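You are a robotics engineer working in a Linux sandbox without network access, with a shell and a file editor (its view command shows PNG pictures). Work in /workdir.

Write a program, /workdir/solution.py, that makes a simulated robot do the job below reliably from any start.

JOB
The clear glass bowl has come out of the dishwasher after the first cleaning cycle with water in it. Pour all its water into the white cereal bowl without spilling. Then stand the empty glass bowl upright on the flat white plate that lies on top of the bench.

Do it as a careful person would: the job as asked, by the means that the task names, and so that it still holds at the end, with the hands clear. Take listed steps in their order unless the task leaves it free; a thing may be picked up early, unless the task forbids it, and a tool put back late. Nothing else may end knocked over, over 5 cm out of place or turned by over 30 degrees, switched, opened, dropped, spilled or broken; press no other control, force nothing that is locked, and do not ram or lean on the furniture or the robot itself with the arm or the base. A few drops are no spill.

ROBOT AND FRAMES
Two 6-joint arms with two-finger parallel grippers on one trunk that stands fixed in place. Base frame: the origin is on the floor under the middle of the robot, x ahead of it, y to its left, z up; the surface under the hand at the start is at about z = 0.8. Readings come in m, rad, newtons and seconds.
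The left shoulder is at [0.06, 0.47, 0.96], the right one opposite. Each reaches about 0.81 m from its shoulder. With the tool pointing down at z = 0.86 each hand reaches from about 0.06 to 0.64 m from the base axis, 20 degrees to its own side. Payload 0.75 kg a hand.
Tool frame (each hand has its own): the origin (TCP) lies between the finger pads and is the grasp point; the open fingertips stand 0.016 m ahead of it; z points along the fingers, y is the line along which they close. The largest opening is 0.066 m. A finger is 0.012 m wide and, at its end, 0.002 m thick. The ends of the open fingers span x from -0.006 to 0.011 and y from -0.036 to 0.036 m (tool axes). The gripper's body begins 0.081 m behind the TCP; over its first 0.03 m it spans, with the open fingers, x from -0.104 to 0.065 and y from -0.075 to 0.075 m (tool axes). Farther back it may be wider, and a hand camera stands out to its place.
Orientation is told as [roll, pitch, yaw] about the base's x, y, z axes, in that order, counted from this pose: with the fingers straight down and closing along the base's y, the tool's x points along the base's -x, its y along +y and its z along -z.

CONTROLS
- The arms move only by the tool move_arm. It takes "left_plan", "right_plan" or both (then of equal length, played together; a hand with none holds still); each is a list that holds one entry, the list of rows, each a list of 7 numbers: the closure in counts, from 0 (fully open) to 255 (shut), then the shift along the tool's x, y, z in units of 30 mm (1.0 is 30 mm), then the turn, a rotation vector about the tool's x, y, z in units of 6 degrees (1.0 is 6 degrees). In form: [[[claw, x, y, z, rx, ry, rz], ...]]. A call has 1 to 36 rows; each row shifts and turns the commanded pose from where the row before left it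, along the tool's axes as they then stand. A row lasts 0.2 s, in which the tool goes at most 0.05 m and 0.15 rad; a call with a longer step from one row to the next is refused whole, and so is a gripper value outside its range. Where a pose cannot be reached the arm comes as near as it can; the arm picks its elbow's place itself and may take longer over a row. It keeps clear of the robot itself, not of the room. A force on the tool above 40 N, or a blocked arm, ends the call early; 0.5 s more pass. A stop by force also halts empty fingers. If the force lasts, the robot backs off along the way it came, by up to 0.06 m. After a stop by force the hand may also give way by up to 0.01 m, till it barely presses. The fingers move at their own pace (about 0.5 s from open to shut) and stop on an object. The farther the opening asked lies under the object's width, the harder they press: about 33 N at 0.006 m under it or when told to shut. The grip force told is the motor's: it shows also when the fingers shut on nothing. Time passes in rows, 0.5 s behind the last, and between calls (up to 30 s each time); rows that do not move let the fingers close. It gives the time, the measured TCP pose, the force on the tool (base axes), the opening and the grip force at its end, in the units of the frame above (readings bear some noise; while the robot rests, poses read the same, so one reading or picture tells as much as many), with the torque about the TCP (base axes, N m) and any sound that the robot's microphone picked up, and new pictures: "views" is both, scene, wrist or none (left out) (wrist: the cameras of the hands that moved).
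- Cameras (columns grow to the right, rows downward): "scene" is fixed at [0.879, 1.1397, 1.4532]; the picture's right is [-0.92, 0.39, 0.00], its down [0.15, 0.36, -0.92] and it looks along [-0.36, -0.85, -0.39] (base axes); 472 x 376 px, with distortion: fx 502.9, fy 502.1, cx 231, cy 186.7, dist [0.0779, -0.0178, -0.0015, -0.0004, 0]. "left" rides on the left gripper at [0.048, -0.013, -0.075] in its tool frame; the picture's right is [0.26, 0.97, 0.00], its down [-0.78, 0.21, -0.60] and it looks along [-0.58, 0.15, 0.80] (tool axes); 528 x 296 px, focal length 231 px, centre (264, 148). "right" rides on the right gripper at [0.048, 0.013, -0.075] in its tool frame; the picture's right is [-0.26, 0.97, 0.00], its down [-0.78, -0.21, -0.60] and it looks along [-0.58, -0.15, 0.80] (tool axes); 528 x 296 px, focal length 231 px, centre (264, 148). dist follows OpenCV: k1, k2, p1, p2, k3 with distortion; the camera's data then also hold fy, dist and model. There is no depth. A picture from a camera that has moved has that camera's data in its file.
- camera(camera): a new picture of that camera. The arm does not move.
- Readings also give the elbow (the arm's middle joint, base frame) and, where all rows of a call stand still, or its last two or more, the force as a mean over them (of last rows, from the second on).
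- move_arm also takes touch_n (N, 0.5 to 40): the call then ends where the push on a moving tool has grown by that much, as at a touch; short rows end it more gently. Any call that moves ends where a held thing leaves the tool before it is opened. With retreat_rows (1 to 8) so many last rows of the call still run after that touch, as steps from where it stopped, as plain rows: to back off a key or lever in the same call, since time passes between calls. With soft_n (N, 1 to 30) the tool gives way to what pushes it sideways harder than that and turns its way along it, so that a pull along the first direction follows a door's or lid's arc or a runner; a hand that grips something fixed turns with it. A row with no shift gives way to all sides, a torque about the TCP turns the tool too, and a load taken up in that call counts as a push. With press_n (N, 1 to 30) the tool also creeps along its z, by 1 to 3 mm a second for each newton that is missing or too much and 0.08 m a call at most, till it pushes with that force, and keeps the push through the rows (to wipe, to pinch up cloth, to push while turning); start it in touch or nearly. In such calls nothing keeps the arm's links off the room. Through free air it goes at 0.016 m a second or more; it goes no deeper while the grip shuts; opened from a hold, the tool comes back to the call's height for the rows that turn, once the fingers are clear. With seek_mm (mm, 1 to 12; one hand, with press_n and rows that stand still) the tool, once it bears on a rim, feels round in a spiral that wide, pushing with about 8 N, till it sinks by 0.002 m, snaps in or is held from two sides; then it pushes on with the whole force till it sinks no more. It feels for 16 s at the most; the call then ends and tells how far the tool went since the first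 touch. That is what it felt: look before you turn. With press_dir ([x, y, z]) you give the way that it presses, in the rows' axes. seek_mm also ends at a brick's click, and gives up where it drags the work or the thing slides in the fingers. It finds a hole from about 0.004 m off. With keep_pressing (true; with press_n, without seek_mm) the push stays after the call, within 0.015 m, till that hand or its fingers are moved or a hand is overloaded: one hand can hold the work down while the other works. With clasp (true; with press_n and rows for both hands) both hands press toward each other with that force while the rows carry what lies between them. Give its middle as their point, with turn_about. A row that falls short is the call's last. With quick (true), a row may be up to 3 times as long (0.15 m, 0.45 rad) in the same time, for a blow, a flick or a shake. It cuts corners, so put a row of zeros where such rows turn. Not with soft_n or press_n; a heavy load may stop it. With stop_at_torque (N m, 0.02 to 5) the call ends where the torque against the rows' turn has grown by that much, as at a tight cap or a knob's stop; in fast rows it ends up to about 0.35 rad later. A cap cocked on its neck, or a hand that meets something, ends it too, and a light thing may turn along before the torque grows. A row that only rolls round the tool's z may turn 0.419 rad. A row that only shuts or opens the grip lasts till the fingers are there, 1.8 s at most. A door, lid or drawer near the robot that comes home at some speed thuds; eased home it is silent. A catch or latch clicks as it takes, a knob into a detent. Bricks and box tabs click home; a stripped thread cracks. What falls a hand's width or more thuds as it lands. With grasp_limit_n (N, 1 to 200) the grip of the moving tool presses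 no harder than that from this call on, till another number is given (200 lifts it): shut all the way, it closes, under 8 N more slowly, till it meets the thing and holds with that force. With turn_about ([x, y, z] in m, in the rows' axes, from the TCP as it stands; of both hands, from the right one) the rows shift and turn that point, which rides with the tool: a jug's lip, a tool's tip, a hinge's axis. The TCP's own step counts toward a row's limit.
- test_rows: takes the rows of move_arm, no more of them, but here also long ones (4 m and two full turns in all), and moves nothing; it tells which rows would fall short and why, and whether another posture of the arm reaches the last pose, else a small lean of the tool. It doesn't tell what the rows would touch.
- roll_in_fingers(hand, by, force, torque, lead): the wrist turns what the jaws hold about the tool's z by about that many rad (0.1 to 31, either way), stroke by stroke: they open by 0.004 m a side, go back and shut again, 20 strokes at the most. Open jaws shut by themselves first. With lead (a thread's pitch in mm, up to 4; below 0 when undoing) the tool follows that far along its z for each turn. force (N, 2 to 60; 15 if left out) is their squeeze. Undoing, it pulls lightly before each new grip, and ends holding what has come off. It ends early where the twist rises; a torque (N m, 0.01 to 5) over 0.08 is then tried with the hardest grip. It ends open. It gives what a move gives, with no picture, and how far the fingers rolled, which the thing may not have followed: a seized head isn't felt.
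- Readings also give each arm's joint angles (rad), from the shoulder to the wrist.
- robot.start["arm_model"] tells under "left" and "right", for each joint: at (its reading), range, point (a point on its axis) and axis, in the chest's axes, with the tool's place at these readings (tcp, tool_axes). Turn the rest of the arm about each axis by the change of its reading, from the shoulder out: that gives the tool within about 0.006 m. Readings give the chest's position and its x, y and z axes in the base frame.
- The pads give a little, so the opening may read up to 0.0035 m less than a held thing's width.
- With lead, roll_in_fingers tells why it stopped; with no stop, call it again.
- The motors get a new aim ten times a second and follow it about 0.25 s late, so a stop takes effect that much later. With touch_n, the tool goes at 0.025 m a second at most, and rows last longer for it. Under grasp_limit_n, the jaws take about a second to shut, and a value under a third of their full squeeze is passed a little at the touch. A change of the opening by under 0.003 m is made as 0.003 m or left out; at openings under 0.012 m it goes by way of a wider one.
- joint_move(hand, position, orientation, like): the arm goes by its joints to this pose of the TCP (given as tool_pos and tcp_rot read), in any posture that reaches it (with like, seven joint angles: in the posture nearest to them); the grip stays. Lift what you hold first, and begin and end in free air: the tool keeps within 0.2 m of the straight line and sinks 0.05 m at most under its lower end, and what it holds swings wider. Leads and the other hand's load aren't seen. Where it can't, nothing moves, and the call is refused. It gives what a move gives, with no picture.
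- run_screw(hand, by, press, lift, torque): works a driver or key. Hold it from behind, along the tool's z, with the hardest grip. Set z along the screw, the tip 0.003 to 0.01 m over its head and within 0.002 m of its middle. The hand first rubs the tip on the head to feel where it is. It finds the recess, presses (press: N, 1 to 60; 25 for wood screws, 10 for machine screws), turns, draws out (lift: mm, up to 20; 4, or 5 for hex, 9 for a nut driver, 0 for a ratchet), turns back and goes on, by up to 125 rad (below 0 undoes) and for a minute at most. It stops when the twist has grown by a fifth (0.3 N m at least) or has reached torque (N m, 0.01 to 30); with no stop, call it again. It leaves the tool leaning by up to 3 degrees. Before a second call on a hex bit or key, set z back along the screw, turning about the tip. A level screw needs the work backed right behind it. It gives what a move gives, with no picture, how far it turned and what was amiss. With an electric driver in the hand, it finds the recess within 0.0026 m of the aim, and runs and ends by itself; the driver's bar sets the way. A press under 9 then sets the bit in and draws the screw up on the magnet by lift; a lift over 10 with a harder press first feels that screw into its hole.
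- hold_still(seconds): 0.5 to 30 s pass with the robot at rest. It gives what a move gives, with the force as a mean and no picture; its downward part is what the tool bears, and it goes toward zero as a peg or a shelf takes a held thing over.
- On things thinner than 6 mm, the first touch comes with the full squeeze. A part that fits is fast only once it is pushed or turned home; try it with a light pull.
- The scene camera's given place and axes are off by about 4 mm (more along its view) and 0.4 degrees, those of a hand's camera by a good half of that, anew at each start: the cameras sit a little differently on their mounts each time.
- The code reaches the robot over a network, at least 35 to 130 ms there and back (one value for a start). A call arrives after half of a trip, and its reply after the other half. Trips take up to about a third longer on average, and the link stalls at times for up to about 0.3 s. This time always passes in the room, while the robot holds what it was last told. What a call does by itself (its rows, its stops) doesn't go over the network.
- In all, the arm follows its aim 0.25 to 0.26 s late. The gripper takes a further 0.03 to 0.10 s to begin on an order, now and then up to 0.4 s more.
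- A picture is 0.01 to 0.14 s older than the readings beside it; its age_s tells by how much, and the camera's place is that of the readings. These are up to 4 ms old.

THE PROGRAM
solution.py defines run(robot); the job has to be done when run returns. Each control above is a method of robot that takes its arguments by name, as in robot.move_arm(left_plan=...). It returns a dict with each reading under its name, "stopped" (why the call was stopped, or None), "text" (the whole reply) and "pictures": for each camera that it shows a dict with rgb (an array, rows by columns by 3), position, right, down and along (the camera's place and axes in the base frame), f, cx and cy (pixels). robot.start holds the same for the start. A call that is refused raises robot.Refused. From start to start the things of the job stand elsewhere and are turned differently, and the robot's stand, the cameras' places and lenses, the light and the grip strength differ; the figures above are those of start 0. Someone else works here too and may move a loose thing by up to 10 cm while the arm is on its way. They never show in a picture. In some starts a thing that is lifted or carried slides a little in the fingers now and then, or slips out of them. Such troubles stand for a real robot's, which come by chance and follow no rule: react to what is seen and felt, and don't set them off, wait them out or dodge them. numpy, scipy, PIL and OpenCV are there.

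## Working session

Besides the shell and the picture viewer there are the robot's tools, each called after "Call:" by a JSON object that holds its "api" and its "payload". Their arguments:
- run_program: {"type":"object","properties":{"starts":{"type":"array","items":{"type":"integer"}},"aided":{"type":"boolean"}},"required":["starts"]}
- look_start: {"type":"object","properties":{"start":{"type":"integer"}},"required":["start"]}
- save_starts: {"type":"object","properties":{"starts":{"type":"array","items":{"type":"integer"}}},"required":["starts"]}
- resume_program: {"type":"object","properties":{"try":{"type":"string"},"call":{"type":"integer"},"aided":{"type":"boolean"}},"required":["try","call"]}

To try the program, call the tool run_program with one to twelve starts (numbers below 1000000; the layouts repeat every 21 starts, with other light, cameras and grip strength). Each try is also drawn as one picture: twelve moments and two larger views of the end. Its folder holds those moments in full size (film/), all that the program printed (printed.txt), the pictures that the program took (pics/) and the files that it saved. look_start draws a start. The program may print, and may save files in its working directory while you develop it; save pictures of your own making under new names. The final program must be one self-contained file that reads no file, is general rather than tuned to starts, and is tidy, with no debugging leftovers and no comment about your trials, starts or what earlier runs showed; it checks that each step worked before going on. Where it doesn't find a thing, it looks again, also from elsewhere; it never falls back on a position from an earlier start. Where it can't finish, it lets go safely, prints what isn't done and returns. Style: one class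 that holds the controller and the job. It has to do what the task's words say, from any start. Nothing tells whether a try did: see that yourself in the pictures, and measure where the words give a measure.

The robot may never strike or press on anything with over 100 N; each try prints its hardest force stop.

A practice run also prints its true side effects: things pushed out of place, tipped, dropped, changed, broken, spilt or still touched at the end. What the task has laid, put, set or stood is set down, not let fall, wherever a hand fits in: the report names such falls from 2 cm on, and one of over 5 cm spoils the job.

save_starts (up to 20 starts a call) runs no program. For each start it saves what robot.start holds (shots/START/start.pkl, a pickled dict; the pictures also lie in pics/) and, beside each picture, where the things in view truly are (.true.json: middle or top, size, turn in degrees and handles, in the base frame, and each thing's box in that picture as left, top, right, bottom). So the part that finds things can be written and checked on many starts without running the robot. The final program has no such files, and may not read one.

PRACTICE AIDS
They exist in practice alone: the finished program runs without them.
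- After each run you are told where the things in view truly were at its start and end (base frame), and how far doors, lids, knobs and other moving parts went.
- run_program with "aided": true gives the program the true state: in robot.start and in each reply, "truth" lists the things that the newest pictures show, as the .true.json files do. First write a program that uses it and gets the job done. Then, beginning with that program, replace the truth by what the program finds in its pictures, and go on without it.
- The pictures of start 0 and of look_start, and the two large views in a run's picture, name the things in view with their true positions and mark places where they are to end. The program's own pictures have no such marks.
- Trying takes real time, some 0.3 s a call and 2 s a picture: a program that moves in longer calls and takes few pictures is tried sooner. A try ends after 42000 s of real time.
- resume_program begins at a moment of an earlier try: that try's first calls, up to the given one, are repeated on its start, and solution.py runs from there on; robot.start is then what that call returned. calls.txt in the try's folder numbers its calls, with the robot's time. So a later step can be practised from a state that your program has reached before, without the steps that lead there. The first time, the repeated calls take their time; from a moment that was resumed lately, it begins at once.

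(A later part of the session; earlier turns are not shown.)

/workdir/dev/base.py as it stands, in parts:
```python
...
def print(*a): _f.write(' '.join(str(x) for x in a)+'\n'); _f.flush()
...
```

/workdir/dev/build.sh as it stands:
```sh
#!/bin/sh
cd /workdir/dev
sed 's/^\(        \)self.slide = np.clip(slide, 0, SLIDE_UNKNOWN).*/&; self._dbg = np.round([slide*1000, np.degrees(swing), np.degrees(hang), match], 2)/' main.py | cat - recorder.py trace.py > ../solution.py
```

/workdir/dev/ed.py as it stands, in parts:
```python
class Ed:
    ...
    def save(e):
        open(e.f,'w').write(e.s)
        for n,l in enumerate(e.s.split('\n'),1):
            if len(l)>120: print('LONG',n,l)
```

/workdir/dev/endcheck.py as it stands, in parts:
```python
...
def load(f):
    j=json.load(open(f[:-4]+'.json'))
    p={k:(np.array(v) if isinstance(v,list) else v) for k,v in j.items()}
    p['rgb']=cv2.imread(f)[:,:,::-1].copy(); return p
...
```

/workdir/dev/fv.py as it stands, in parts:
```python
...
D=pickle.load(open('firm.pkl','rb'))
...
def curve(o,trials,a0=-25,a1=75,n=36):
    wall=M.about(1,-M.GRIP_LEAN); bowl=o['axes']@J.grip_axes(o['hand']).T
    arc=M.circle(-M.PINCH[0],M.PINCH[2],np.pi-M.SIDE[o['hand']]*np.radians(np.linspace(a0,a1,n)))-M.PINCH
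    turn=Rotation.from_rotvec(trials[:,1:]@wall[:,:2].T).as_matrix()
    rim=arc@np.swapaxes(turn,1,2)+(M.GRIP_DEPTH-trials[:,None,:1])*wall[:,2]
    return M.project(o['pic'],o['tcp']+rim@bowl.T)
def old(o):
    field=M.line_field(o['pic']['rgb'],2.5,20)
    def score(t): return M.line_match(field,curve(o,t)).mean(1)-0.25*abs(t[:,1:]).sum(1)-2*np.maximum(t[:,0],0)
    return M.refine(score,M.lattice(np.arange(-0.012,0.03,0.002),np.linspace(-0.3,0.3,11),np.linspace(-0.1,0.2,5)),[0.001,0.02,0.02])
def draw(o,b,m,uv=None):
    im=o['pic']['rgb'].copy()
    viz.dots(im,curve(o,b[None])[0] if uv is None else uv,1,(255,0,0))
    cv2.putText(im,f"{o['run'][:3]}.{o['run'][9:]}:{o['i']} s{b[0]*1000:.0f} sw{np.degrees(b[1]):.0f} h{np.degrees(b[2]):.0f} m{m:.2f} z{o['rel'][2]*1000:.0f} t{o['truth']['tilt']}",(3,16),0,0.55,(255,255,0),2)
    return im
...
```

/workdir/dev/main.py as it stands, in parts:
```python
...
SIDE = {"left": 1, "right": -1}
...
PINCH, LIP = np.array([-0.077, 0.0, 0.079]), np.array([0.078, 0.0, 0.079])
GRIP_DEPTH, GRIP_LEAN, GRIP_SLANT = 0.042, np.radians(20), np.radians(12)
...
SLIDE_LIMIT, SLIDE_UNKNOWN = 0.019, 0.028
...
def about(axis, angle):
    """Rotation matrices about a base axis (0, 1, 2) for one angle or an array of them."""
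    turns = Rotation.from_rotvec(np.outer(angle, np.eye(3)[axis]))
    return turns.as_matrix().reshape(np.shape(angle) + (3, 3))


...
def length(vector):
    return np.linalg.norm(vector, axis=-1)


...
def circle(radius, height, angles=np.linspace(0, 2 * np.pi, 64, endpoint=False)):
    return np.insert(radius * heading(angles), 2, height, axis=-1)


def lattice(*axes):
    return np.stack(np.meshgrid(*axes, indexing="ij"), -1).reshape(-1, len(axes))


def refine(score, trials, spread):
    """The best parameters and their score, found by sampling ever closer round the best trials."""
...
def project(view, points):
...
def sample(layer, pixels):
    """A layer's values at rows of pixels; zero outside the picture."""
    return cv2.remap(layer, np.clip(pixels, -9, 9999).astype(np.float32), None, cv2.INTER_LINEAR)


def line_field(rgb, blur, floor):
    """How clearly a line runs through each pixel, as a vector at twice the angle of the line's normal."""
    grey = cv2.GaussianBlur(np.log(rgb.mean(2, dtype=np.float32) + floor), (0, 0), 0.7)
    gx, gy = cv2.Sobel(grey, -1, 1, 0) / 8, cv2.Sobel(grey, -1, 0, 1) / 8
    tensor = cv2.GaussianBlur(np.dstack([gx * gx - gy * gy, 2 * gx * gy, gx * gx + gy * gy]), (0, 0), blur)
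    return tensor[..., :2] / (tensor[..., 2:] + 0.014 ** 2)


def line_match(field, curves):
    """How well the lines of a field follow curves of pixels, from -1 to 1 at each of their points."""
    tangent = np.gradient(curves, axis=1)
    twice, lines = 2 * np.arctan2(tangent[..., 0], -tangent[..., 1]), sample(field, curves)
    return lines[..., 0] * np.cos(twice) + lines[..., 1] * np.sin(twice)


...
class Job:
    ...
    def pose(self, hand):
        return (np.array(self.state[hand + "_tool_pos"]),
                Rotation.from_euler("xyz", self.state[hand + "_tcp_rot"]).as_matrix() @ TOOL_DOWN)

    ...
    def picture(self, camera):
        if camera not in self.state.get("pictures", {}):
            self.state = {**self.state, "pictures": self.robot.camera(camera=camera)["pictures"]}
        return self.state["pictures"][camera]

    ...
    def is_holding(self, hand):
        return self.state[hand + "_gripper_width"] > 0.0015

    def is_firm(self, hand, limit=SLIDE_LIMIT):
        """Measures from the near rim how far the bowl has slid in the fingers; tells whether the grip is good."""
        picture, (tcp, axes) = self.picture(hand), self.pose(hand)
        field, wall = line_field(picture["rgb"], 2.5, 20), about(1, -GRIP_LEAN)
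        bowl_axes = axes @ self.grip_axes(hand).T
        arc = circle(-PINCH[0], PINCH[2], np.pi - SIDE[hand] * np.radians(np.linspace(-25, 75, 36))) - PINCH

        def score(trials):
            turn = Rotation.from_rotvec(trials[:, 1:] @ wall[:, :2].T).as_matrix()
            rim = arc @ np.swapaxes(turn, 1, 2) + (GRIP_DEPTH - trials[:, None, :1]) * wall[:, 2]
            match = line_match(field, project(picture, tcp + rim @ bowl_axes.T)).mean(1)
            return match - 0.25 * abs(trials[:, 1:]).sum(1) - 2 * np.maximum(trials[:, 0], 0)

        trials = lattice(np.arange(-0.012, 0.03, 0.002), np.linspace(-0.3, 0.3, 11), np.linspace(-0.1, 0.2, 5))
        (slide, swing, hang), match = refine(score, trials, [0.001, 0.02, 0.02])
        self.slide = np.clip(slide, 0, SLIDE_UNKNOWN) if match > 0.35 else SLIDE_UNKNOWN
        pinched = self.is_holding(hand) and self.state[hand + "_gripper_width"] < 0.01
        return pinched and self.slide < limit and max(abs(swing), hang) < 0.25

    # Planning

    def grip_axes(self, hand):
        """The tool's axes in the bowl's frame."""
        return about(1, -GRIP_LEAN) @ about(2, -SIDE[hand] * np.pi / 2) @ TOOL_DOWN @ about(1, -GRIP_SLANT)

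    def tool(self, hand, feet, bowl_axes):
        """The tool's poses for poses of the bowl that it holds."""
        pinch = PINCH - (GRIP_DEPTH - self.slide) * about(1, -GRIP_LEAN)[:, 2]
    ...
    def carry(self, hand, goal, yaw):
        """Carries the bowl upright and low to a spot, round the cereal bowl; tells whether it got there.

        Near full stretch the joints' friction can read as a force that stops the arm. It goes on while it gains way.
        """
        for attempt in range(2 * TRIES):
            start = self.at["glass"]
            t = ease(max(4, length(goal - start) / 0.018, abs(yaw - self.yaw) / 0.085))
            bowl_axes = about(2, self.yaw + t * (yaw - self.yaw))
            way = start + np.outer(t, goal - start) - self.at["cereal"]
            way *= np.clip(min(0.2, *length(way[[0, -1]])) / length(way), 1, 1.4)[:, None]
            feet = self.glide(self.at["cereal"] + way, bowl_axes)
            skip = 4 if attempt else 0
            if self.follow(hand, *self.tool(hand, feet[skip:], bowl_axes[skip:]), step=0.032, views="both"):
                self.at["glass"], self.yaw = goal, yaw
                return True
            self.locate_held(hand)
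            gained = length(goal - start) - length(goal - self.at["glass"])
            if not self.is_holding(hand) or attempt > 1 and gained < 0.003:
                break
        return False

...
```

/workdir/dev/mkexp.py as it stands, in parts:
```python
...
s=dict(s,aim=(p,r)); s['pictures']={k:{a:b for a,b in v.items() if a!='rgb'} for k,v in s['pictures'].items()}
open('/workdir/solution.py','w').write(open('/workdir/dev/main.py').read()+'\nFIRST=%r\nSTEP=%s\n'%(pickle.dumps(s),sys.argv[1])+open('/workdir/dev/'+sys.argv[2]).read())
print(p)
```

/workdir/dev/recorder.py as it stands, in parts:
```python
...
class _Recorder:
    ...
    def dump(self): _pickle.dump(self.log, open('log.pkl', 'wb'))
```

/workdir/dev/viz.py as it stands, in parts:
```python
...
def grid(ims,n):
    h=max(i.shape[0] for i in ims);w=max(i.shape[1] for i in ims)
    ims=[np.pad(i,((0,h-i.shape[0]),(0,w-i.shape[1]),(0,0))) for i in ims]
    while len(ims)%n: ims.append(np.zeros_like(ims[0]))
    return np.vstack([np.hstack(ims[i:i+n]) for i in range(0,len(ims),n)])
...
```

View /workdir/dev/o.png

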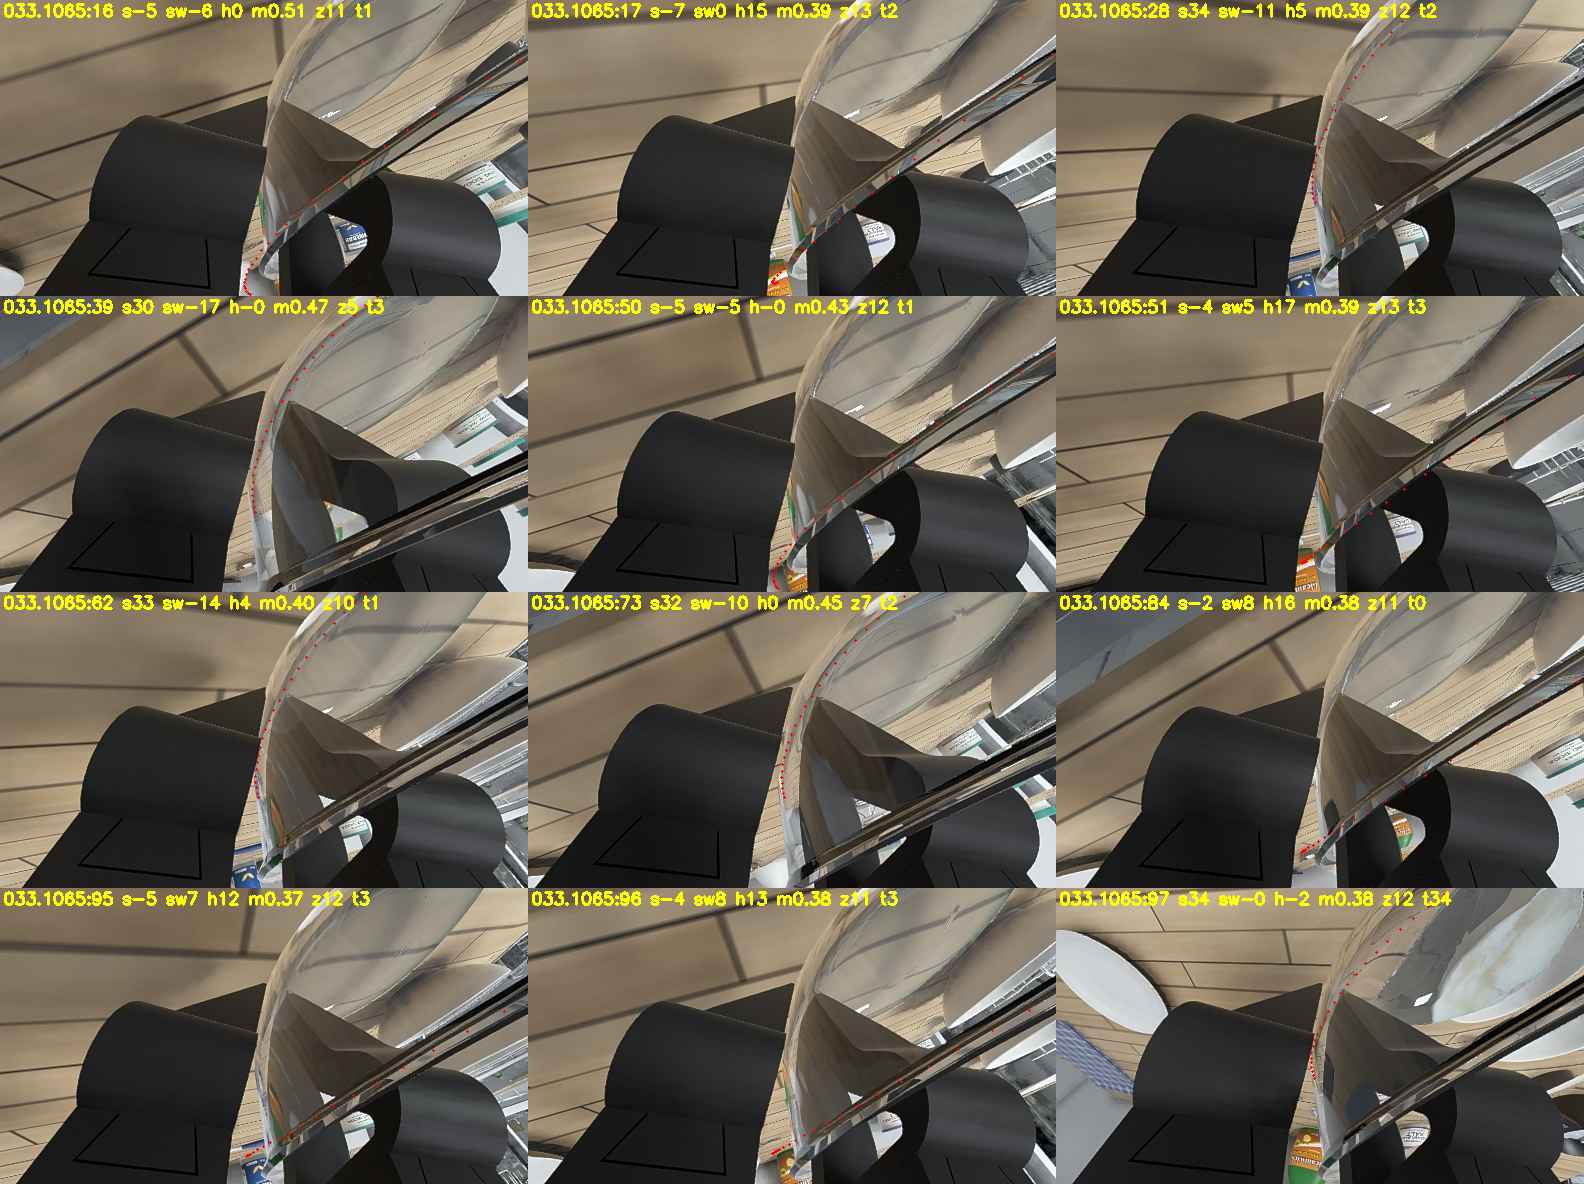

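```bash
cd /workdir/dev; cat > fv2.py <<'E'
from fv import *
from multiprocessing import Pool
cv2.setNumThreads(1)
def new(o,n=48,K=40,pa=0.5,ps=2,a1=75,lo=-0.02):
    rgb=o['pic']['rgb']; field=M.line_field(rgb,2.5,20); inside=np.ones(rgb.shape[:2],np.float32)
    def score(t):
        c=curve(o,t,-25,a1,n); w=M.length(np.gradient(c,axis=1))*M.sample(inside,c)
        return (M.line_match(field,c)*w).sum(1)/(w.sum(1)+K)-pa*abs(t[:,1:]).sum(1)-ps*np.maximum(t[:,0],0)
    return M.refine(score,M.lattice(np.arange(lo,0.03,0.002),np.linspace(-0.3,0.3,11),np.linspace(-0.1,0.2,5)),[0.001,0.02,0.02])
def ok(b,m,thr): return m>thr and b[0]<0.019 and max(abs(b[1]),b[2])<0.25
def both(i): return old(D[i]),new(D[i])
if __name__=='__main__':
    with Pool(2) as p: R=p.map(both,range(len(D)))
    pickle.dump(R,open('firmres.pkl','wb'))
    for o,((b0,m0),(b1,m1)) in zip(D,R):
        if abs(b0[0]-b1[0])>0.005 or not ok(b0,m0,.35) or not ok(b1,m1,.35) or m1<0.5:
            print(f"{o['run']}:{o['i']:<4}{o['hand']:6} z{o['rel'][2]*1000:4.0f} x{o['rel'][0]*1000:4.0f} t{o['truth']['tilt']:3} w{o['w']*1000:.1f}| old {b0[0]*1000:4.0f} {np.degrees(b0[1]):4.0f} {np.degrees(b0[2]):4.0f} {m0:.2f} {'ok ' if ok(b0,m0,.35) else 'BAD'}| new {b1[0]*1000:4.0f} {np.degrees(b1[1]):4.0f} {np.degrees(b1[2]):4.0f} {m1:.2f} {'ok' if ok(b1,m1,.35) else 'BAD'}")
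    print(np.percentile([r[0][1] for r in R],[1,5,25,50]),np.percentile([r[1][1] for r in R],[1,5,25,50]))
E
time python3 fv2.py
```

```text
024_start20:50  right  z  32 x  20 t  4 w3.5| old    2   18    1 0.55 BAD| new   16    0   -0 0.69 ok
024_start7:16  left   z  31 x  15 t  4 w4.7| old   15   -1    5 0.60 ok | new   19   -0    0 0.68 BAD
024_start7:20  left   z  40 x  17 t  5 w3.6| old   32  -11   -0 0.52 BAD| new   33  -10    2 0.63 BAD
024_start7:33  right  z  35 x   9 t 12 w11.6| old   -7   24    6 0.31 BAD| new    6   -0   10 0.52 ok
024_start9:17  left   z  19 x   6 t  4 w4.6| old   -5  -13   -0 0.43 ok | new    1   -0    1 0.70 ok
025_start15:17  left   z  23 x  16 t  3 w3.6| old    1  -13   -0 0.59 ok | new    7   -3    0 0.75 ok
025_start5:37  right  z  26 x  21 t  2 w3.6| old    1   13   -1 0.50 ok | new    8    1    0 0.74 ok
025_start6:17  left   z  32 x  11 t  4 w4.0| old    8   -7    2 0.50 ok | new   14   -1    0 0.66 ok
025_start7:17  left   z  58 x  20 t  3 w3.7| old   22    2   -7 0.21 BAD| new    4   -0   -0 0.40 ok
025_start8:55  right  z  18 x   6 t  8 w3.6| old   -1   22    2 0.52 BAD| new    1   20    0 0.57 BAD
028_start16:16  left   z  21 x -14 t  9 w4.0| old   21   -1    0 0.49 BAD| new   21   -1    1 0.59 BAD
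028_start17:35  right  z  20 x  10 t  3 w3.6| old    1   15    1 0.59 BAD| new    5    9    0 0.58 ok
028_start18:17  left   z  26 x  -3 t  8 w4.5| old   20   -2    0 0.57 BAD| new   21   -2    0 0.70 BAD
028_start3:16  left   z  30 x   8 t 11 w4.3| old   31  -12    0 0.55 BAD| new   33   -5    0 0.70 BAD
028_start3:32  left   z  51 x   9 t 10 w3.6| old   -3   11    5 0.22 BAD| new  -16    3   -0 0.33 BAD
028_start41:17  right  z  35 x  20 t 14 w13.7| old   -4   21   -0 0.38 BAD| new    5   -0    4 0.65 ok
028_start8:17  left   z  27 x  15 t  7 w4.6| old   30  -18    0 0.51 BAD| new   32   -8    0 0.65 BAD
028_start8:48  right  z  20 x   9 t  4 w5.0| old    1   15   -0 0.52 BAD| new    4    5    2 0.64 ok
028_start8:58  right  z  27 x  10 t  4 w3.6| old    3   21    0 0.62 BAD| new   12    5    1 0.68 ok
029_start13:36  right  z  29 x   2 t  6 w8.0| old  -11   22    4 0.36 BAD| new   -8   16    0 0.58 BAD
029_start49:16  left   z  44 x  15 t  3 w4.4| old   33  -10    1 0.53 BAD| new   32  -10    0 0.64 BAD
029_start52:41  left   z  24 x  -4 t 28 w4.3| old   20   -0   -0 0.63 BAD| new   20   -0   -0 0.77 BAD
029_start58:16  left   z  20 x -19 t 13 w4.6| old   24    1   -4 0.58 BAD| new   24   -0    0 0.75 BAD
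029_start58:26  left   z  19 x -19 t 14 w4.6| old   24    1   -3 0.59 BAD| new   22   -0   -2 0.73 BAD
029_start58:36  left   z  19 x -16 t 11 w4.6| old   19   -0    0 0.64 BAD| new   20   -0   -0 0.75 BAD
029_start58:46  left   z  20 x -16 t 11 w4.2| old   21   -1   -0 0.64 BAD| new   22   -0   -0 0.76 BAD
029_start58:57  left   z  19 x -14 t 10 w4.2| old   19   -0   -0 0.64 BAD| new   20   -0    0 0.74 BAD
029_start58:68  left   z  16 x -16 t 12 w5.7| old   19    0   -0 0.64 BAD| new   19    0    0 0.77 BAD
029_start58:79  left   z  14 x -17 t 14 w4.9| old   19    4   -5 0.56 BAD| new   18    0   -0 0.68 ok
029_start58:90  left   z  15 x -11 t 11 w5.3| old   19   -4    3 0.58 ok | new   21   -2    1 0.70 BAD
029_start58:91  left   z  16 x  -9 t 10 w5.3| old   18   -1    4 0.60 ok | new   19   -2    0 0.70 BAD
029_start58:92  left   z  28 x   3 t 21 w5.3| old   17   -3    0 0.61 ok | new   19   -1    0 0.71 BAD
030_start2:36  right  z  12 x  15 t  7 w6.6| old   -8   -2   14 0.43 BAD| new  -10    6    0 0.74 ok
030_start2:47  right  z   8 x  11 t  2 w8.4| old   30   20   -0 0.45 BAD| new  -12    1   -0 0.78 ok
030_start3:15  left   z  13 x   7 t  1 w5.9| old   -8    3   16 0.48 BAD| new  -11   -6    0 0.76 ok
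030_start3:26  left   z  11 x  11 t  2 w6.3| old  -10    3   14 0.48 ok | new  -15   -6    0 0.74 ok
030_start3:46  right  z  10 x   6 t  3 w5.9| old   30   19   14 0.37 BAD| new   -4    2    4 0.67 ok
030_start52:17  left   z  13 x  -8 t  2 w4.1| old    9   -9    0 0.62 ok | new   16   -0   -0 0.77 ok
030_start52:23  left   z  15 x  -5 t  5 w3.8| old    9   -2    0 0.63 ok | new   16   -0    0 0.75 ok
030_start58:36  right  z  17 x  10 t  1 w3.8| old    4    3    8 0.52 ok | new   10    0    2 0.74 ok
030_start8:17  left   z  28 x  18 t  4 w4.3| old   22  -16   -0 0.56 BAD| new   29   -4    0 0.66 BAD
030_start8:48  right  z  11 x  11 t  6 w7.7| old   -7   11   -0 0.34 BAD| new   -6    8    0 0.70 ok
033_start1065:17  left   z  13 x  18 t  2 w4.6| old   -7    0   15 0.39 BAD| new   -8   -6   -0 0.69 ok
033_start1065:28  left   z  12 x  19 t  2 w6.7| old   34  -11    5 0.39 BAD| new  -11   -5    0 0.70 ok
033_start1065:39  left   z   5 x   7 t  3 w8.5| old   30  -17   -0 0.47 BAD| new  -14   -1    0 0.81 ok
033_start1065:51  left   z  13 x  19 t  3 w4.6| old   -4    5   17 0.39 BAD| new   -8   -6    0 0.69 ok
033_start1065:62  left   z  10 x  19 t  1 w6.7| old   33  -14    4 0.40 BAD| new   -9   -3    0 0.72 ok
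033_start1065:73  left   z   7 x   7 t  2 w8.7| old   32  -10    0 0.45 BAD| new  -13   -3   -0 0.78 ok
033_start1065:84  left   z  11 x  14 t  0 w5.5| old   -2    8   16 0.38 BAD| new   -8   -5    0 0.70 ok
033_start1065:96  left   z  11 x  15 t  3 w7.4| old   -4    8   13 0.38 ok | new  -13   -6   -0 0.74 ok
033_start1065:97  left   z  12 x  13 t 34 w7.4| old   34   -0   -2 0.38 BAD| new  -13   -6    0 0.75 ok
033_start1065:109 left   z   8 x  11 t  2 w7.6| old   31  -20   -0 0.46 BAD| new   -9   -0   -0 0.79 ok
[0.35653148 0.40193213 0.52602391 0.57697432] [0.52546096 0.62412241 0.69862216 0.741183  ]
real	0m10.587s
user	0m18.455s
sys	0m2.356s
```

```bash
cd /workdir/dev; python3 - <<'E'
from fv import *
R=pickle.load(open('firmres.pkl','rb'))
want='024_start20:50 024_start7:33 025_start7:17 025_start8:55 028_start17:35 028_start3:32 028_start41:17 028_start8:48 028_start8:58 029_start13:36 033_start1065:39 033_start1065:97'.split()
ims=[draw(o,*r[1]) for o,r in zip(D,R) if f"{o['run']}:{o['i']}" in want]
viz.save('o.png',viz.grid(ims,3))
E
```

```text
(no output)
```

View /workdir/dev/o.png

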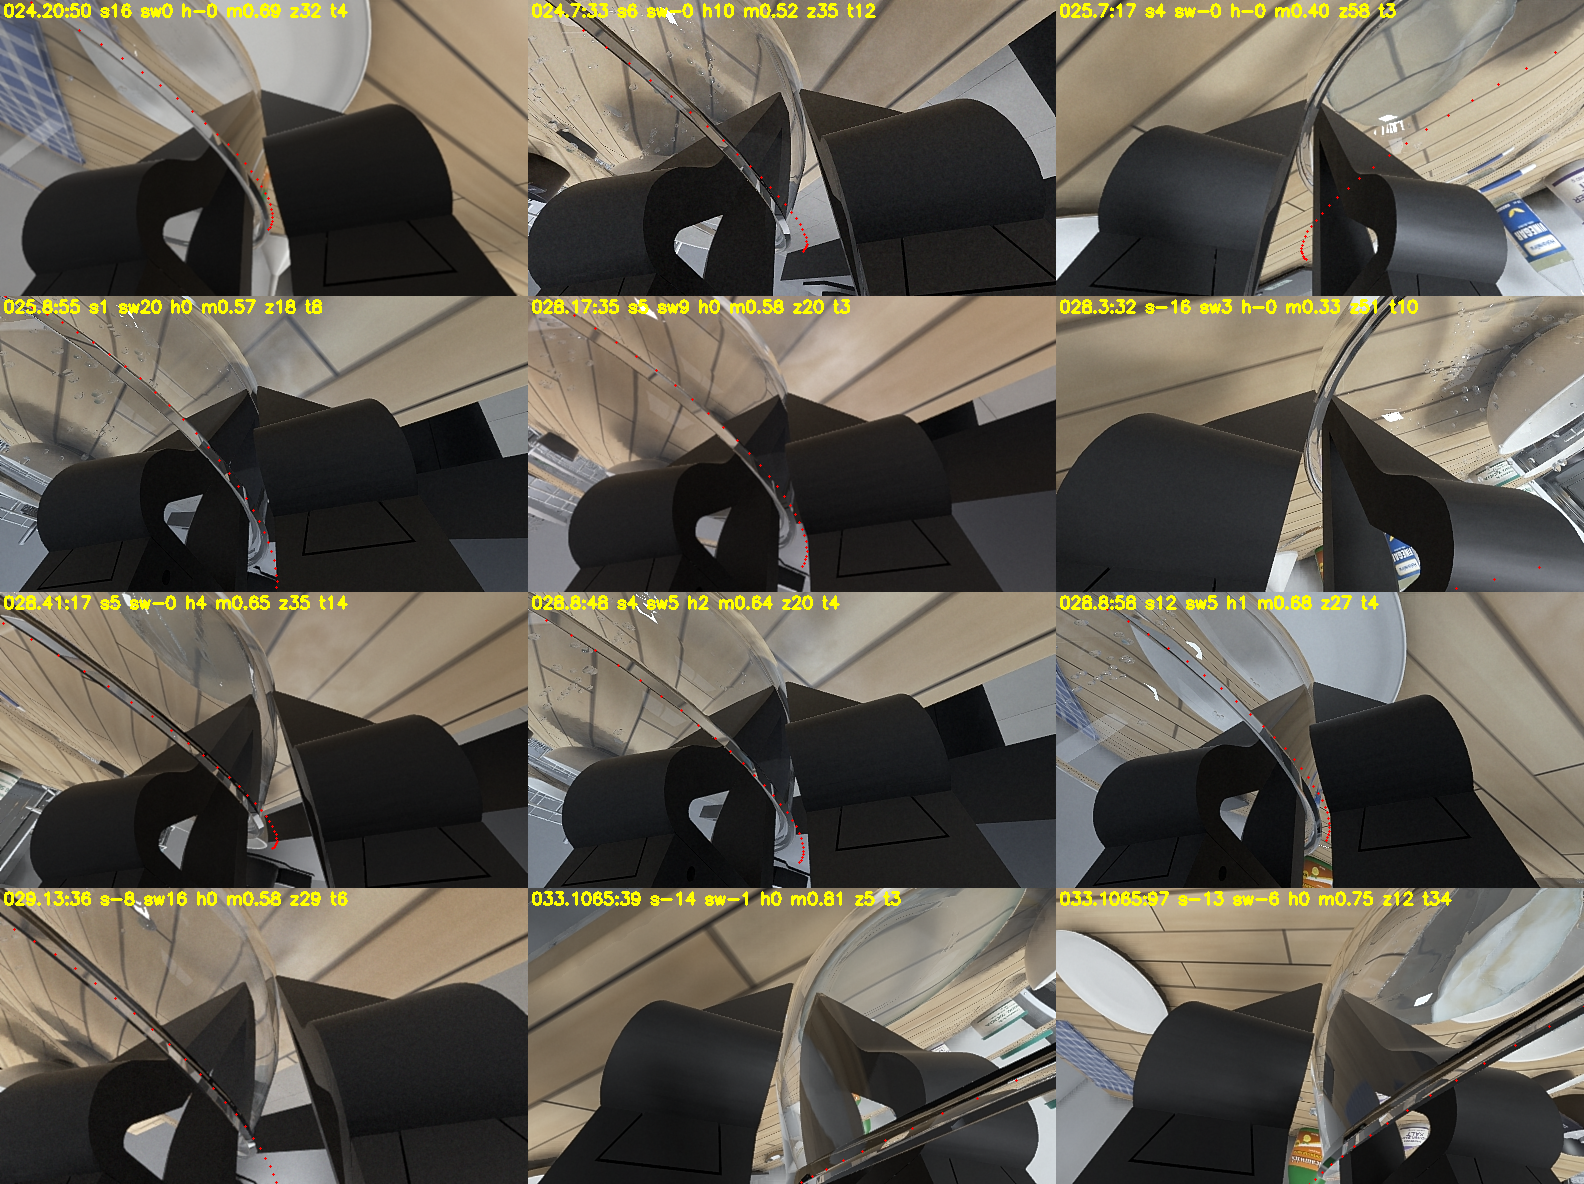

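```bash
cd /workdir/dev; cat > fv3.py <<'E'
from fv import *
from multiprocessing import Pool
cv2.setNumThreads(1)
def run(o,n=48,K=40,pa=0.5,ps=2):
    rgb=o['pic']['rgb']; field=M.line_field(rgb,2.5,20); inside=np.ones(rgb.shape[:2],np.float32)
    def score(t):
        c=curve(o,t,-25,75,n); w=M.length(np.gradient(c,axis=1))*M.sample(inside,c)
        return (M.line_match(field,c)*w).sum(1)/(w.sum(1)+K)-pa*abs(t[:,1:]).sum(1)-ps*np.maximum(t[:,0],0)
    f=lambda lo,hi: M.refine(lambda t:score(t)-9*((t[:,0]<lo)|(t[:,0]>hi)),M.lattice(np.arange(lo,hi,0.002),np.linspace(-0.3,0.3,11),np.linspace(-0.1,0.2,5)),[0.001,0.02,0.02])
    return f(-0.02,0.056),f(-0.02,0.02),f(0.028,0.056)
def one(i): return run(D[i])
if __name__=='__main__':
    with Pool(2) as p: R=p.map(one,range(len(D)))
    pickle.dump(R,open('firmres3.pkl','wb'))
    for o,(a,b,c) in zip(D,R):
        if b[1]-c[1]<0.13 or a[1]<0.56:
            print(f"{o['run']}:{o['i']:<4}{o['hand']:6} z{o['rel'][2]*1000:4.0f} t{o['truth']['tilt']:3} w{o['w']*1000:.1f}",*[f"| {x[0][0]*1000:4.0f} {np.degrees(x[0][1]):4.0f} {np.degrees(x[0][2]):4.0f} {x[1]:.2f}" for x in (a,b,c)])
E
time python3 fv3.py
```

```text
010_start20:116 right  z  21 t  7 w4.0 |   12   -0    5 0.56 |   12   -0    5 0.56 |   56    2   -0 0.36
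024_start20:31  left   z  21 t  1 w4.0 |    7   -9    0 0.67 |    7   -9    0 0.67 |   56   -0    0 0.55
024_start20:49  right  z  23 t  7 w3.5 |    7    7    5 0.50 |    7    7    5 0.50 |   56    6    0 0.29
024_start5:49  right  z  21 t  4 w5.6 |    1   -0    0 0.67 |    1   -0    0 0.67 |   50    0   -0 0.54
024_start7:20  left   z  40 t  5 w3.6 |   39   -0   -0 0.74 |   19    6   -0 0.42 |   39   -0   -0 0.74
024_start7:33  right  z  35 t 12 w11.6 |    6   -0   10 0.52 |    6   -0   10 0.52 |   38   -0   -0 0.31
024_start9:16  left   z  20 t  4 w4.6 |    3   -1    2 0.73 |    3   -1    2 0.73 |   48    0   -0 0.61
024_start9:17  left   z  19 t  4 w4.6 |    1   -0    1 0.70 |    1   -0    1 0.70 |   47   -0    0 0.61
024_start9:18  left   z  21 t 29 w4.6 |   -0   -1    0 0.72 |   -0   -1    0 0.72 |   48    0   -0 0.59
025_start4:18  left   z  20 t 32 w5.5 |    2    0   -0 0.73 |    2    0   -0 0.73 |   51   -0   -0 0.66
025_start6:17  left   z  32 t  4 w4.0 |   14   -1    0 0.66 |   14   -1    0 0.66 |   51    0   -0 0.64
025_start6:18  left   z  29 t 32 w4.0 |    9   -6    3 0.68 |    9   -6    3 0.68 |   56   -0   -0 0.59
025_start7:17  left   z  58 t  3 w3.7 |   56   -0    0 0.64 |    4   -0   -0 0.40 |   56   -0    0 0.64
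025_start8:18  left   z  27 t 32 w5.5 |   18   -5    0 0.70 |   18   -5    0 0.70 |   28    7   -0 0.58
028_start19:17  left   z  22 t  4 w3.6 |    7   -1    5 0.71 |    7   -1    5 0.71 |   56    0   -0 0.59
028_start19:18  left   z  21 t  5 w3.6 |    6   -1    6 0.68 |    6   -1    6 0.68 |   53    0   -0 0.59
028_start3:16  left   z  30 t 11 w4.3 |   38   -0    0 0.73 |   20  -13    9 0.54 |   38   -0    0 0.73
028_start3:32  left   z  51 t 10 w3.6 |   51   -0   -0 0.65 |  -16    3   -0 0.33 |   51   -0   -0 0.65
028_start41:27  right  z  20 t  3 w4.2 |   11    0    0 0.74 |   11    0    0 0.74 |   56   -0    0 0.62
028_start42:17  left   z  28 t  2 w3.6 |   13    0    4 0.59 |   13    0    4 0.59 |   56   -0    0 0.49
028_start42:18  left   z  28 t 32 w3.6 |    6   -8    5 0.53 |    6   -8    5 0.53 |   56   -0   -0 0.46
028_start42:21  left   z  31 t  8 w3.6 |   17   -3    1 0.56 |   17   -2    1 0.56 |   44    0    0 0.31
028_start51:17  left   z  19 t  3 w4.6 |    6    0   -0 0.72 |    6    0   -0 0.72 |   50   -0   -0 0.67
028_start51:18  left   z  21 t 29 w4.6 |    4   -3    0 0.71 |    4   -3    0 0.71 |   50   -0    0 0.63
028_start51:21  left   z  19 t  2 w4.6 |    6    0   -0 0.71 |    6    0   -0 0.71 |   50   -0   -0 0.60
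028_start8:17  left   z  27 t  7 w4.6 |   41   -0    0 0.70 |   20  -18    9 0.50 |   41   -0    0 0.70
029_start43:16  left   z  21 t  5 w5.5 |    9    8   -0 0.67 |    9    8   -0 0.67 |   53   -0    0 0.56
029_start43:17  left   z  24 t  6 w5.3 |    9    6   -3 0.67 |    9    6   -3 0.67 |   55    0   -0 0.58
029_start43:18  left   z  17 t 34 w5.3 |    7    6   -0 0.71 |    7    6   -0 0.71 |   55   -0    0 0.64
029_start43:22  left   z  24 t  4 w5.3 |    8    7   -0 0.70 |    8    7   -0 0.70 |   56   -0    0 0.61
029_start48:18  left   z  17 t 32 w4.0 |   -0   -1    4 0.72 |   -0   -1    4 0.72 |   44    0   -0 0.65
029_start49:16  left   z  44 t  3 w4.4 |   41   -0    0 0.71 |    1    0    0 0.37 |   41   -0    0 0.71
029_start53:50  right  z  21 t  2 w5.4 |    1    3    0 0.71 |    1    3    0 0.71 |   49    0    0 0.59
029_start58:16  left   z  20 t 13 w4.6 |   24   -0    0 0.75 |   20   -5    0 0.68 |   28    4   -0 0.68
029_start58:26  left   z  19 t 14 w4.6 |   22   -0   -2 0.73 |   20   -2   -0 0.68 |   28    9   -0 0.67
029_start58:46  left   z  20 t 11 w4.2 |   22   -0   -0 0.76 |   20   -3   -0 0.73 |   28    6    0 0.64
029_start58:90  left   z  15 t 11 w5.3 |   21   -2    1 0.70 |   20   -2    2 0.69 |   28    3   -0 0.59
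030_start3:46  right  z  10 t  3 w5.9 |   -4    2    4 0.67 |   -4    2    4 0.67 |   56   -0    0 0.63
030_start8:17  left   z  28 t  4 w4.3 |   34    0    0 0.69 |   20  -13    3 0.59 |   34    0    0 0.69
030_start8:58  right  z  15 t  1 w6.7 |    1    2    0 0.73 |    1    2    0 0.73 |   49    0   -0 0.62
033_start1065:28  left   z  12 t  2 w6.7 |  -11   -5    0 0.70 |  -11   -5    0 0.70 |   49    0    0 0.61
033_start1065:62  left   z  10 t  1 w6.7 |   -9   -3    0 0.72 |   -9   -3    0 0.72 |   49    0    0 0.61
033_start1065:84  left   z  11 t  0 w5.5 |   -8   -5    0 0.70 |   -8   -5    0 0.70 |   49   -0   -0 0.57
033_start1065:95  left   z  12 t  3 w7.6 |   -8   -3    0 0.69 |   -8   -3    0 0.69 |   49   -0    0 0.59
real	0m16.197s
user	0m29.796s
sys	0m2.030s
```

```bash
cd /workdir/dev; python3 - <<'E'
s=open('main.py').read()
def sub(a,b):
    global s
    assert s.count(a)==1,a
    s=s.replace(a,b)
a=s.index('    def is_firm('); b=s.index('    # Planning')
s=s[:a]+'''    def is_firm(self, hand, limit=SLIDE_LIMIT):
        """Measures from the near rim how far the bowl has slid in the fingers; tells whether the grip is good.

        The bowl's outline looks like a rim that has slid far, so a deeper rim is preferred where one shows.
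        The limit widens a little with each new grip that was needed.
        """
        picture, (tcp, axes) = self.picture(hand), self.pose(hand)
        field, wall = line_field(picture["rgb"], 2.5, 20), about(1, -GRIP_LEAN)
        frame, bowl_axes = np.ones(field.shape[:2], np.float32), axes @ self.grip_axes(hand).T
        arc = circle(-PINCH[0], PINCH[2], np.pi - SIDE[hand] * np.radians(np.linspace(-25, 75, 48))) - PINCH

        def score(trials):
            turn = Rotation.from_rotvec(trials[:, 1:] @ wall[:, :2].T).as_matrix()
            rim = arc @ np.swapaxes(turn, 1, 2) + (GRIP_DEPTH - trials[:, None, :1]) * wall[:, 2]
            curves = project(picture, tcp + rim @ bowl_axes.T)
            shown = length(np.gradient(curves, axis=1)) * sample(frame, curves)
            match = (line_match(field, curves) * shown).sum(1) / (shown.sum(1) + 40)
            return match - 0.5 * abs(trials[:, 1:]).sum(1) - 4 * np.maximum(trials[:, 0], 0)

        trials = lattice(np.arange(-0.02, 0.056, 0.002), np.linspace(-0.3, 0.3, 11), np.linspace(-0.1, 0.2, 4))
        (slide, swing, hang), match = refine(score, trials, [0.001, 0.02, 0.02])
        self.slide = np.clip(slide, 0, SLIDE_UNKNOWN) if match > 0.45 else SLIDE_UNKNOWN
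        limit = min(limit + 0.001 * self.tries[hand], SLIDE_UNKNOWN)
        pinched = self.is_holding(hand) and self.state[hand + "_gripper_width"] < 0.01
        return pinched and self.slide < limit and max(abs(swing), hang) < 0.25

'''+s[b:]
open('main.py','w').write(s)
E
cat > fv4.py <<'E'
from fv import *
import types
from multiprocessing import Pool
cv2.setNumThreads(1)
def one(i):
    o=D[i]; j=M.Job.__new__(M.Job); h=o['hand']; j.tries={h:1}
    j.state={h+'_gripper_width':o['w']}; j.picture=lambda c:o['pic']; j.pose=lambda c:(o['tcp'],o['axes'])
    keep=[]; f=M.refine
    M.refine=lambda *a:keep.append(f(*a)) or keep[-1]
    r=j.is_firm(h); M.refine=f
    return r,*keep[0]
if __name__=='__main__':
    with Pool(2) as p: R=p.map(one,range(len(D)))
    pickle.dump(R,open('firmres4.pkl','wb'))
    for o,(r,b,m) in zip(D,R):
        if not r or m<0.55: print(f"{o['run']}:{o['i']:<4}{o['hand']:6} z{o['rel'][2]*1000:4.0f} t{o['truth']['tilt']:3} w{o['w']*1000:4.1f} was {o['verdict']:5} | {b[0]*1000:4.0f} {np.degrees(b[1]):4.0f} {np.degrees(b[2]):4.0f} {m:.2f} {r}")
    z=np.array([o['rel'][2] for o in D]); okk=np.array([bool(r[0]) for r in R]); print('accepted',okk.sum(),'of',len(R),'max true z accepted',z[okk].max())
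E
python3 fv4.py
```

```text
010_start20:116 right  z  21 t  7 w 4.0 was True  |   12    0    5 0.54 True
024_start20:49  right  z  23 t  7 w 3.5 was True  |    7    7    5 0.49 True
024_start7:20  left   z  40 t  5 w 3.6 was False |   39   -0    0 0.66 False
024_start7:33  right  z  35 t 12 w11.6 was False |    6    0   10 0.51 False
025_start13:17  left   z  42 t 19 w22.4 was True  |    1   -7    8 0.57 False
025_start7:17  left   z  58 t  3 w 3.7 was False |   57   -0   -0 0.53 False
025_start8:55  right  z  18 t  8 w 3.6 was False |    1   20    0 0.56 False
028_start3:16  left   z  30 t 11 w 4.3 was False |   37   -0   -0 0.65 False
028_start3:32  left   z  51 t 10 w 3.6 was False |   50    0    0 0.55 False
028_start41:17  right  z  35 t 14 w13.7 was False |    5   -0    4 0.64 False
028_start42:18  left   z  28 t 32 w 3.6 was True  |    6   -8    5 0.51 True
028_start42:21  left   z  31 t  8 w 3.6 was True  |   17   -3    1 0.52 True
028_start8:17  left   z  27 t  7 w 4.6 was False |   40    0    0 0.62 False
029_start13:36  right  z  29 t  6 w 8.0 was False |   -8   16    0 0.58 False
029_start49:16  left   z  44 t  3 w 4.4 was False |   40    0    0 0.63 False
029_start52:41  left   z  24 t 28 w 4.3 was True  |   20    0    0 0.73 False
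029_start58:16  left   z  20 t 13 w 4.6 was False |   24    0    0 0.70 False
029_start58:26  left   z  19 t 14 w 4.6 was False |   22    0   -2 0.69 False
029_start58:46  left   z  20 t 11 w 4.2 was False |   22    0   -0 0.72 False
029_start58:90  left   z  15 t 11 w 5.3 was True  |   21   -2    1 0.66 False
030_start8:17  left   z  28 t  4 w 4.3 was False |   34    0    0 0.62 False
accepted 367 of 384 max true z accepted 0.03674020009008831
```

```bash
cd /workdir; python3 - <<'E'
s=open('dev/main.py').read()
def sub(a,b):
    global s
    assert s.count(a)==1,a
    s=s.replace(a,b)
sub('''        Near full stretch the joints' friction can read as a force that stops the arm. It goes on while it gains way.
''','''        Near full stretch the joints' friction can read as a force that stops the arm. It then goes on while it gains
        way, skipping the path's slow start.
''')
open('dev/main.py','w').write(s)
E
sed -n '/def carry(/,/def locate_held/p' dev/main.py; awk 'length>120' dev/main.py; sh dev/build.sh; cat dev/sumry.py
```

```text
    def carry(self, hand, goal, yaw):
        """Carries the bowl upright and low to a spot, round the cereal bowl; tells whether it got there.

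        Near full stretch the joints' friction can read as a force that stops the arm. It then goes on while it gains
        way, skipping the path's slow start.
        """
        for attempt in range(2 * TRIES):
            start = self.at["glass"]
            t = ease(max(4, length(goal - start) / 0.018, abs(yaw - self.yaw) / 0.085))
            bowl_axes = about(2, self.yaw + t * (yaw - self.yaw))
            way = start + np.outer(t, goal - start) - self.at["cereal"]
            way *= np.clip(min(0.2, *length(way[[0, -1]])) / length(way), 1, 1.4)[:, None]
            feet = self.glide(self.at["cereal"] + way, bowl_axes)
            skip = 4 if attempt else 0
            if self.follow(hand, *self.tool(hand, feet[skip:], bowl_axes[skip:]), step=0.032, views="both"):
                self.at["glass"], self.yaw = goal, yaw
                return True
            self.locate_held(hand)
            gained = length(goal - start) - length(goal - self.at["glass"])
            if not self.is_holding(hand) or attempt > 1 and gained < 0.003:
                break
        return False

    def locate_held(self, hand):
import sys,glob,re
for d in sorted(glob.glob('/workdir/runs/'+sys.argv[1])):
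    t=open(d+'/out.txt').read()
    f=re.findall(r'firm \d+ (\w)\w+ (\w)\w+ slide \d+ \[ *(-?[\d.]+) +(-?[\d.]+) +(-?[\d.]+) +([\d.]+) *\] w ([\d.]+).*?(?:tilt (\d+)|$)',t,re.M)
    g=re.findall(r'wrist glass 0.12 \[.*?\] (-?[\d.]+) move \[ *(-?\d+)\. +(-?\d+)\.\] err(?: \[ *(-?\d+)\. +(-?\d+)\.\])?',t)
    print(d[14:],'takes',t.count('> take'),'surveys',t.count('> survey'),'stops',t.count('FOLLOW FAILED'),re.findall(r'END t (\S+)',t))
    print('   firm',' '.join('%s%s%.0f/%.0f/w%.1f/t%s'%(h,'' if ok=='T' else '!',float(s),float(sw),1000*float(w),tl) for h,ok,s,sw,hg,m,w,tl in f))
    print('   find',' '.join('%s(%s,%s|%s,%s)'%x for x in g))
```

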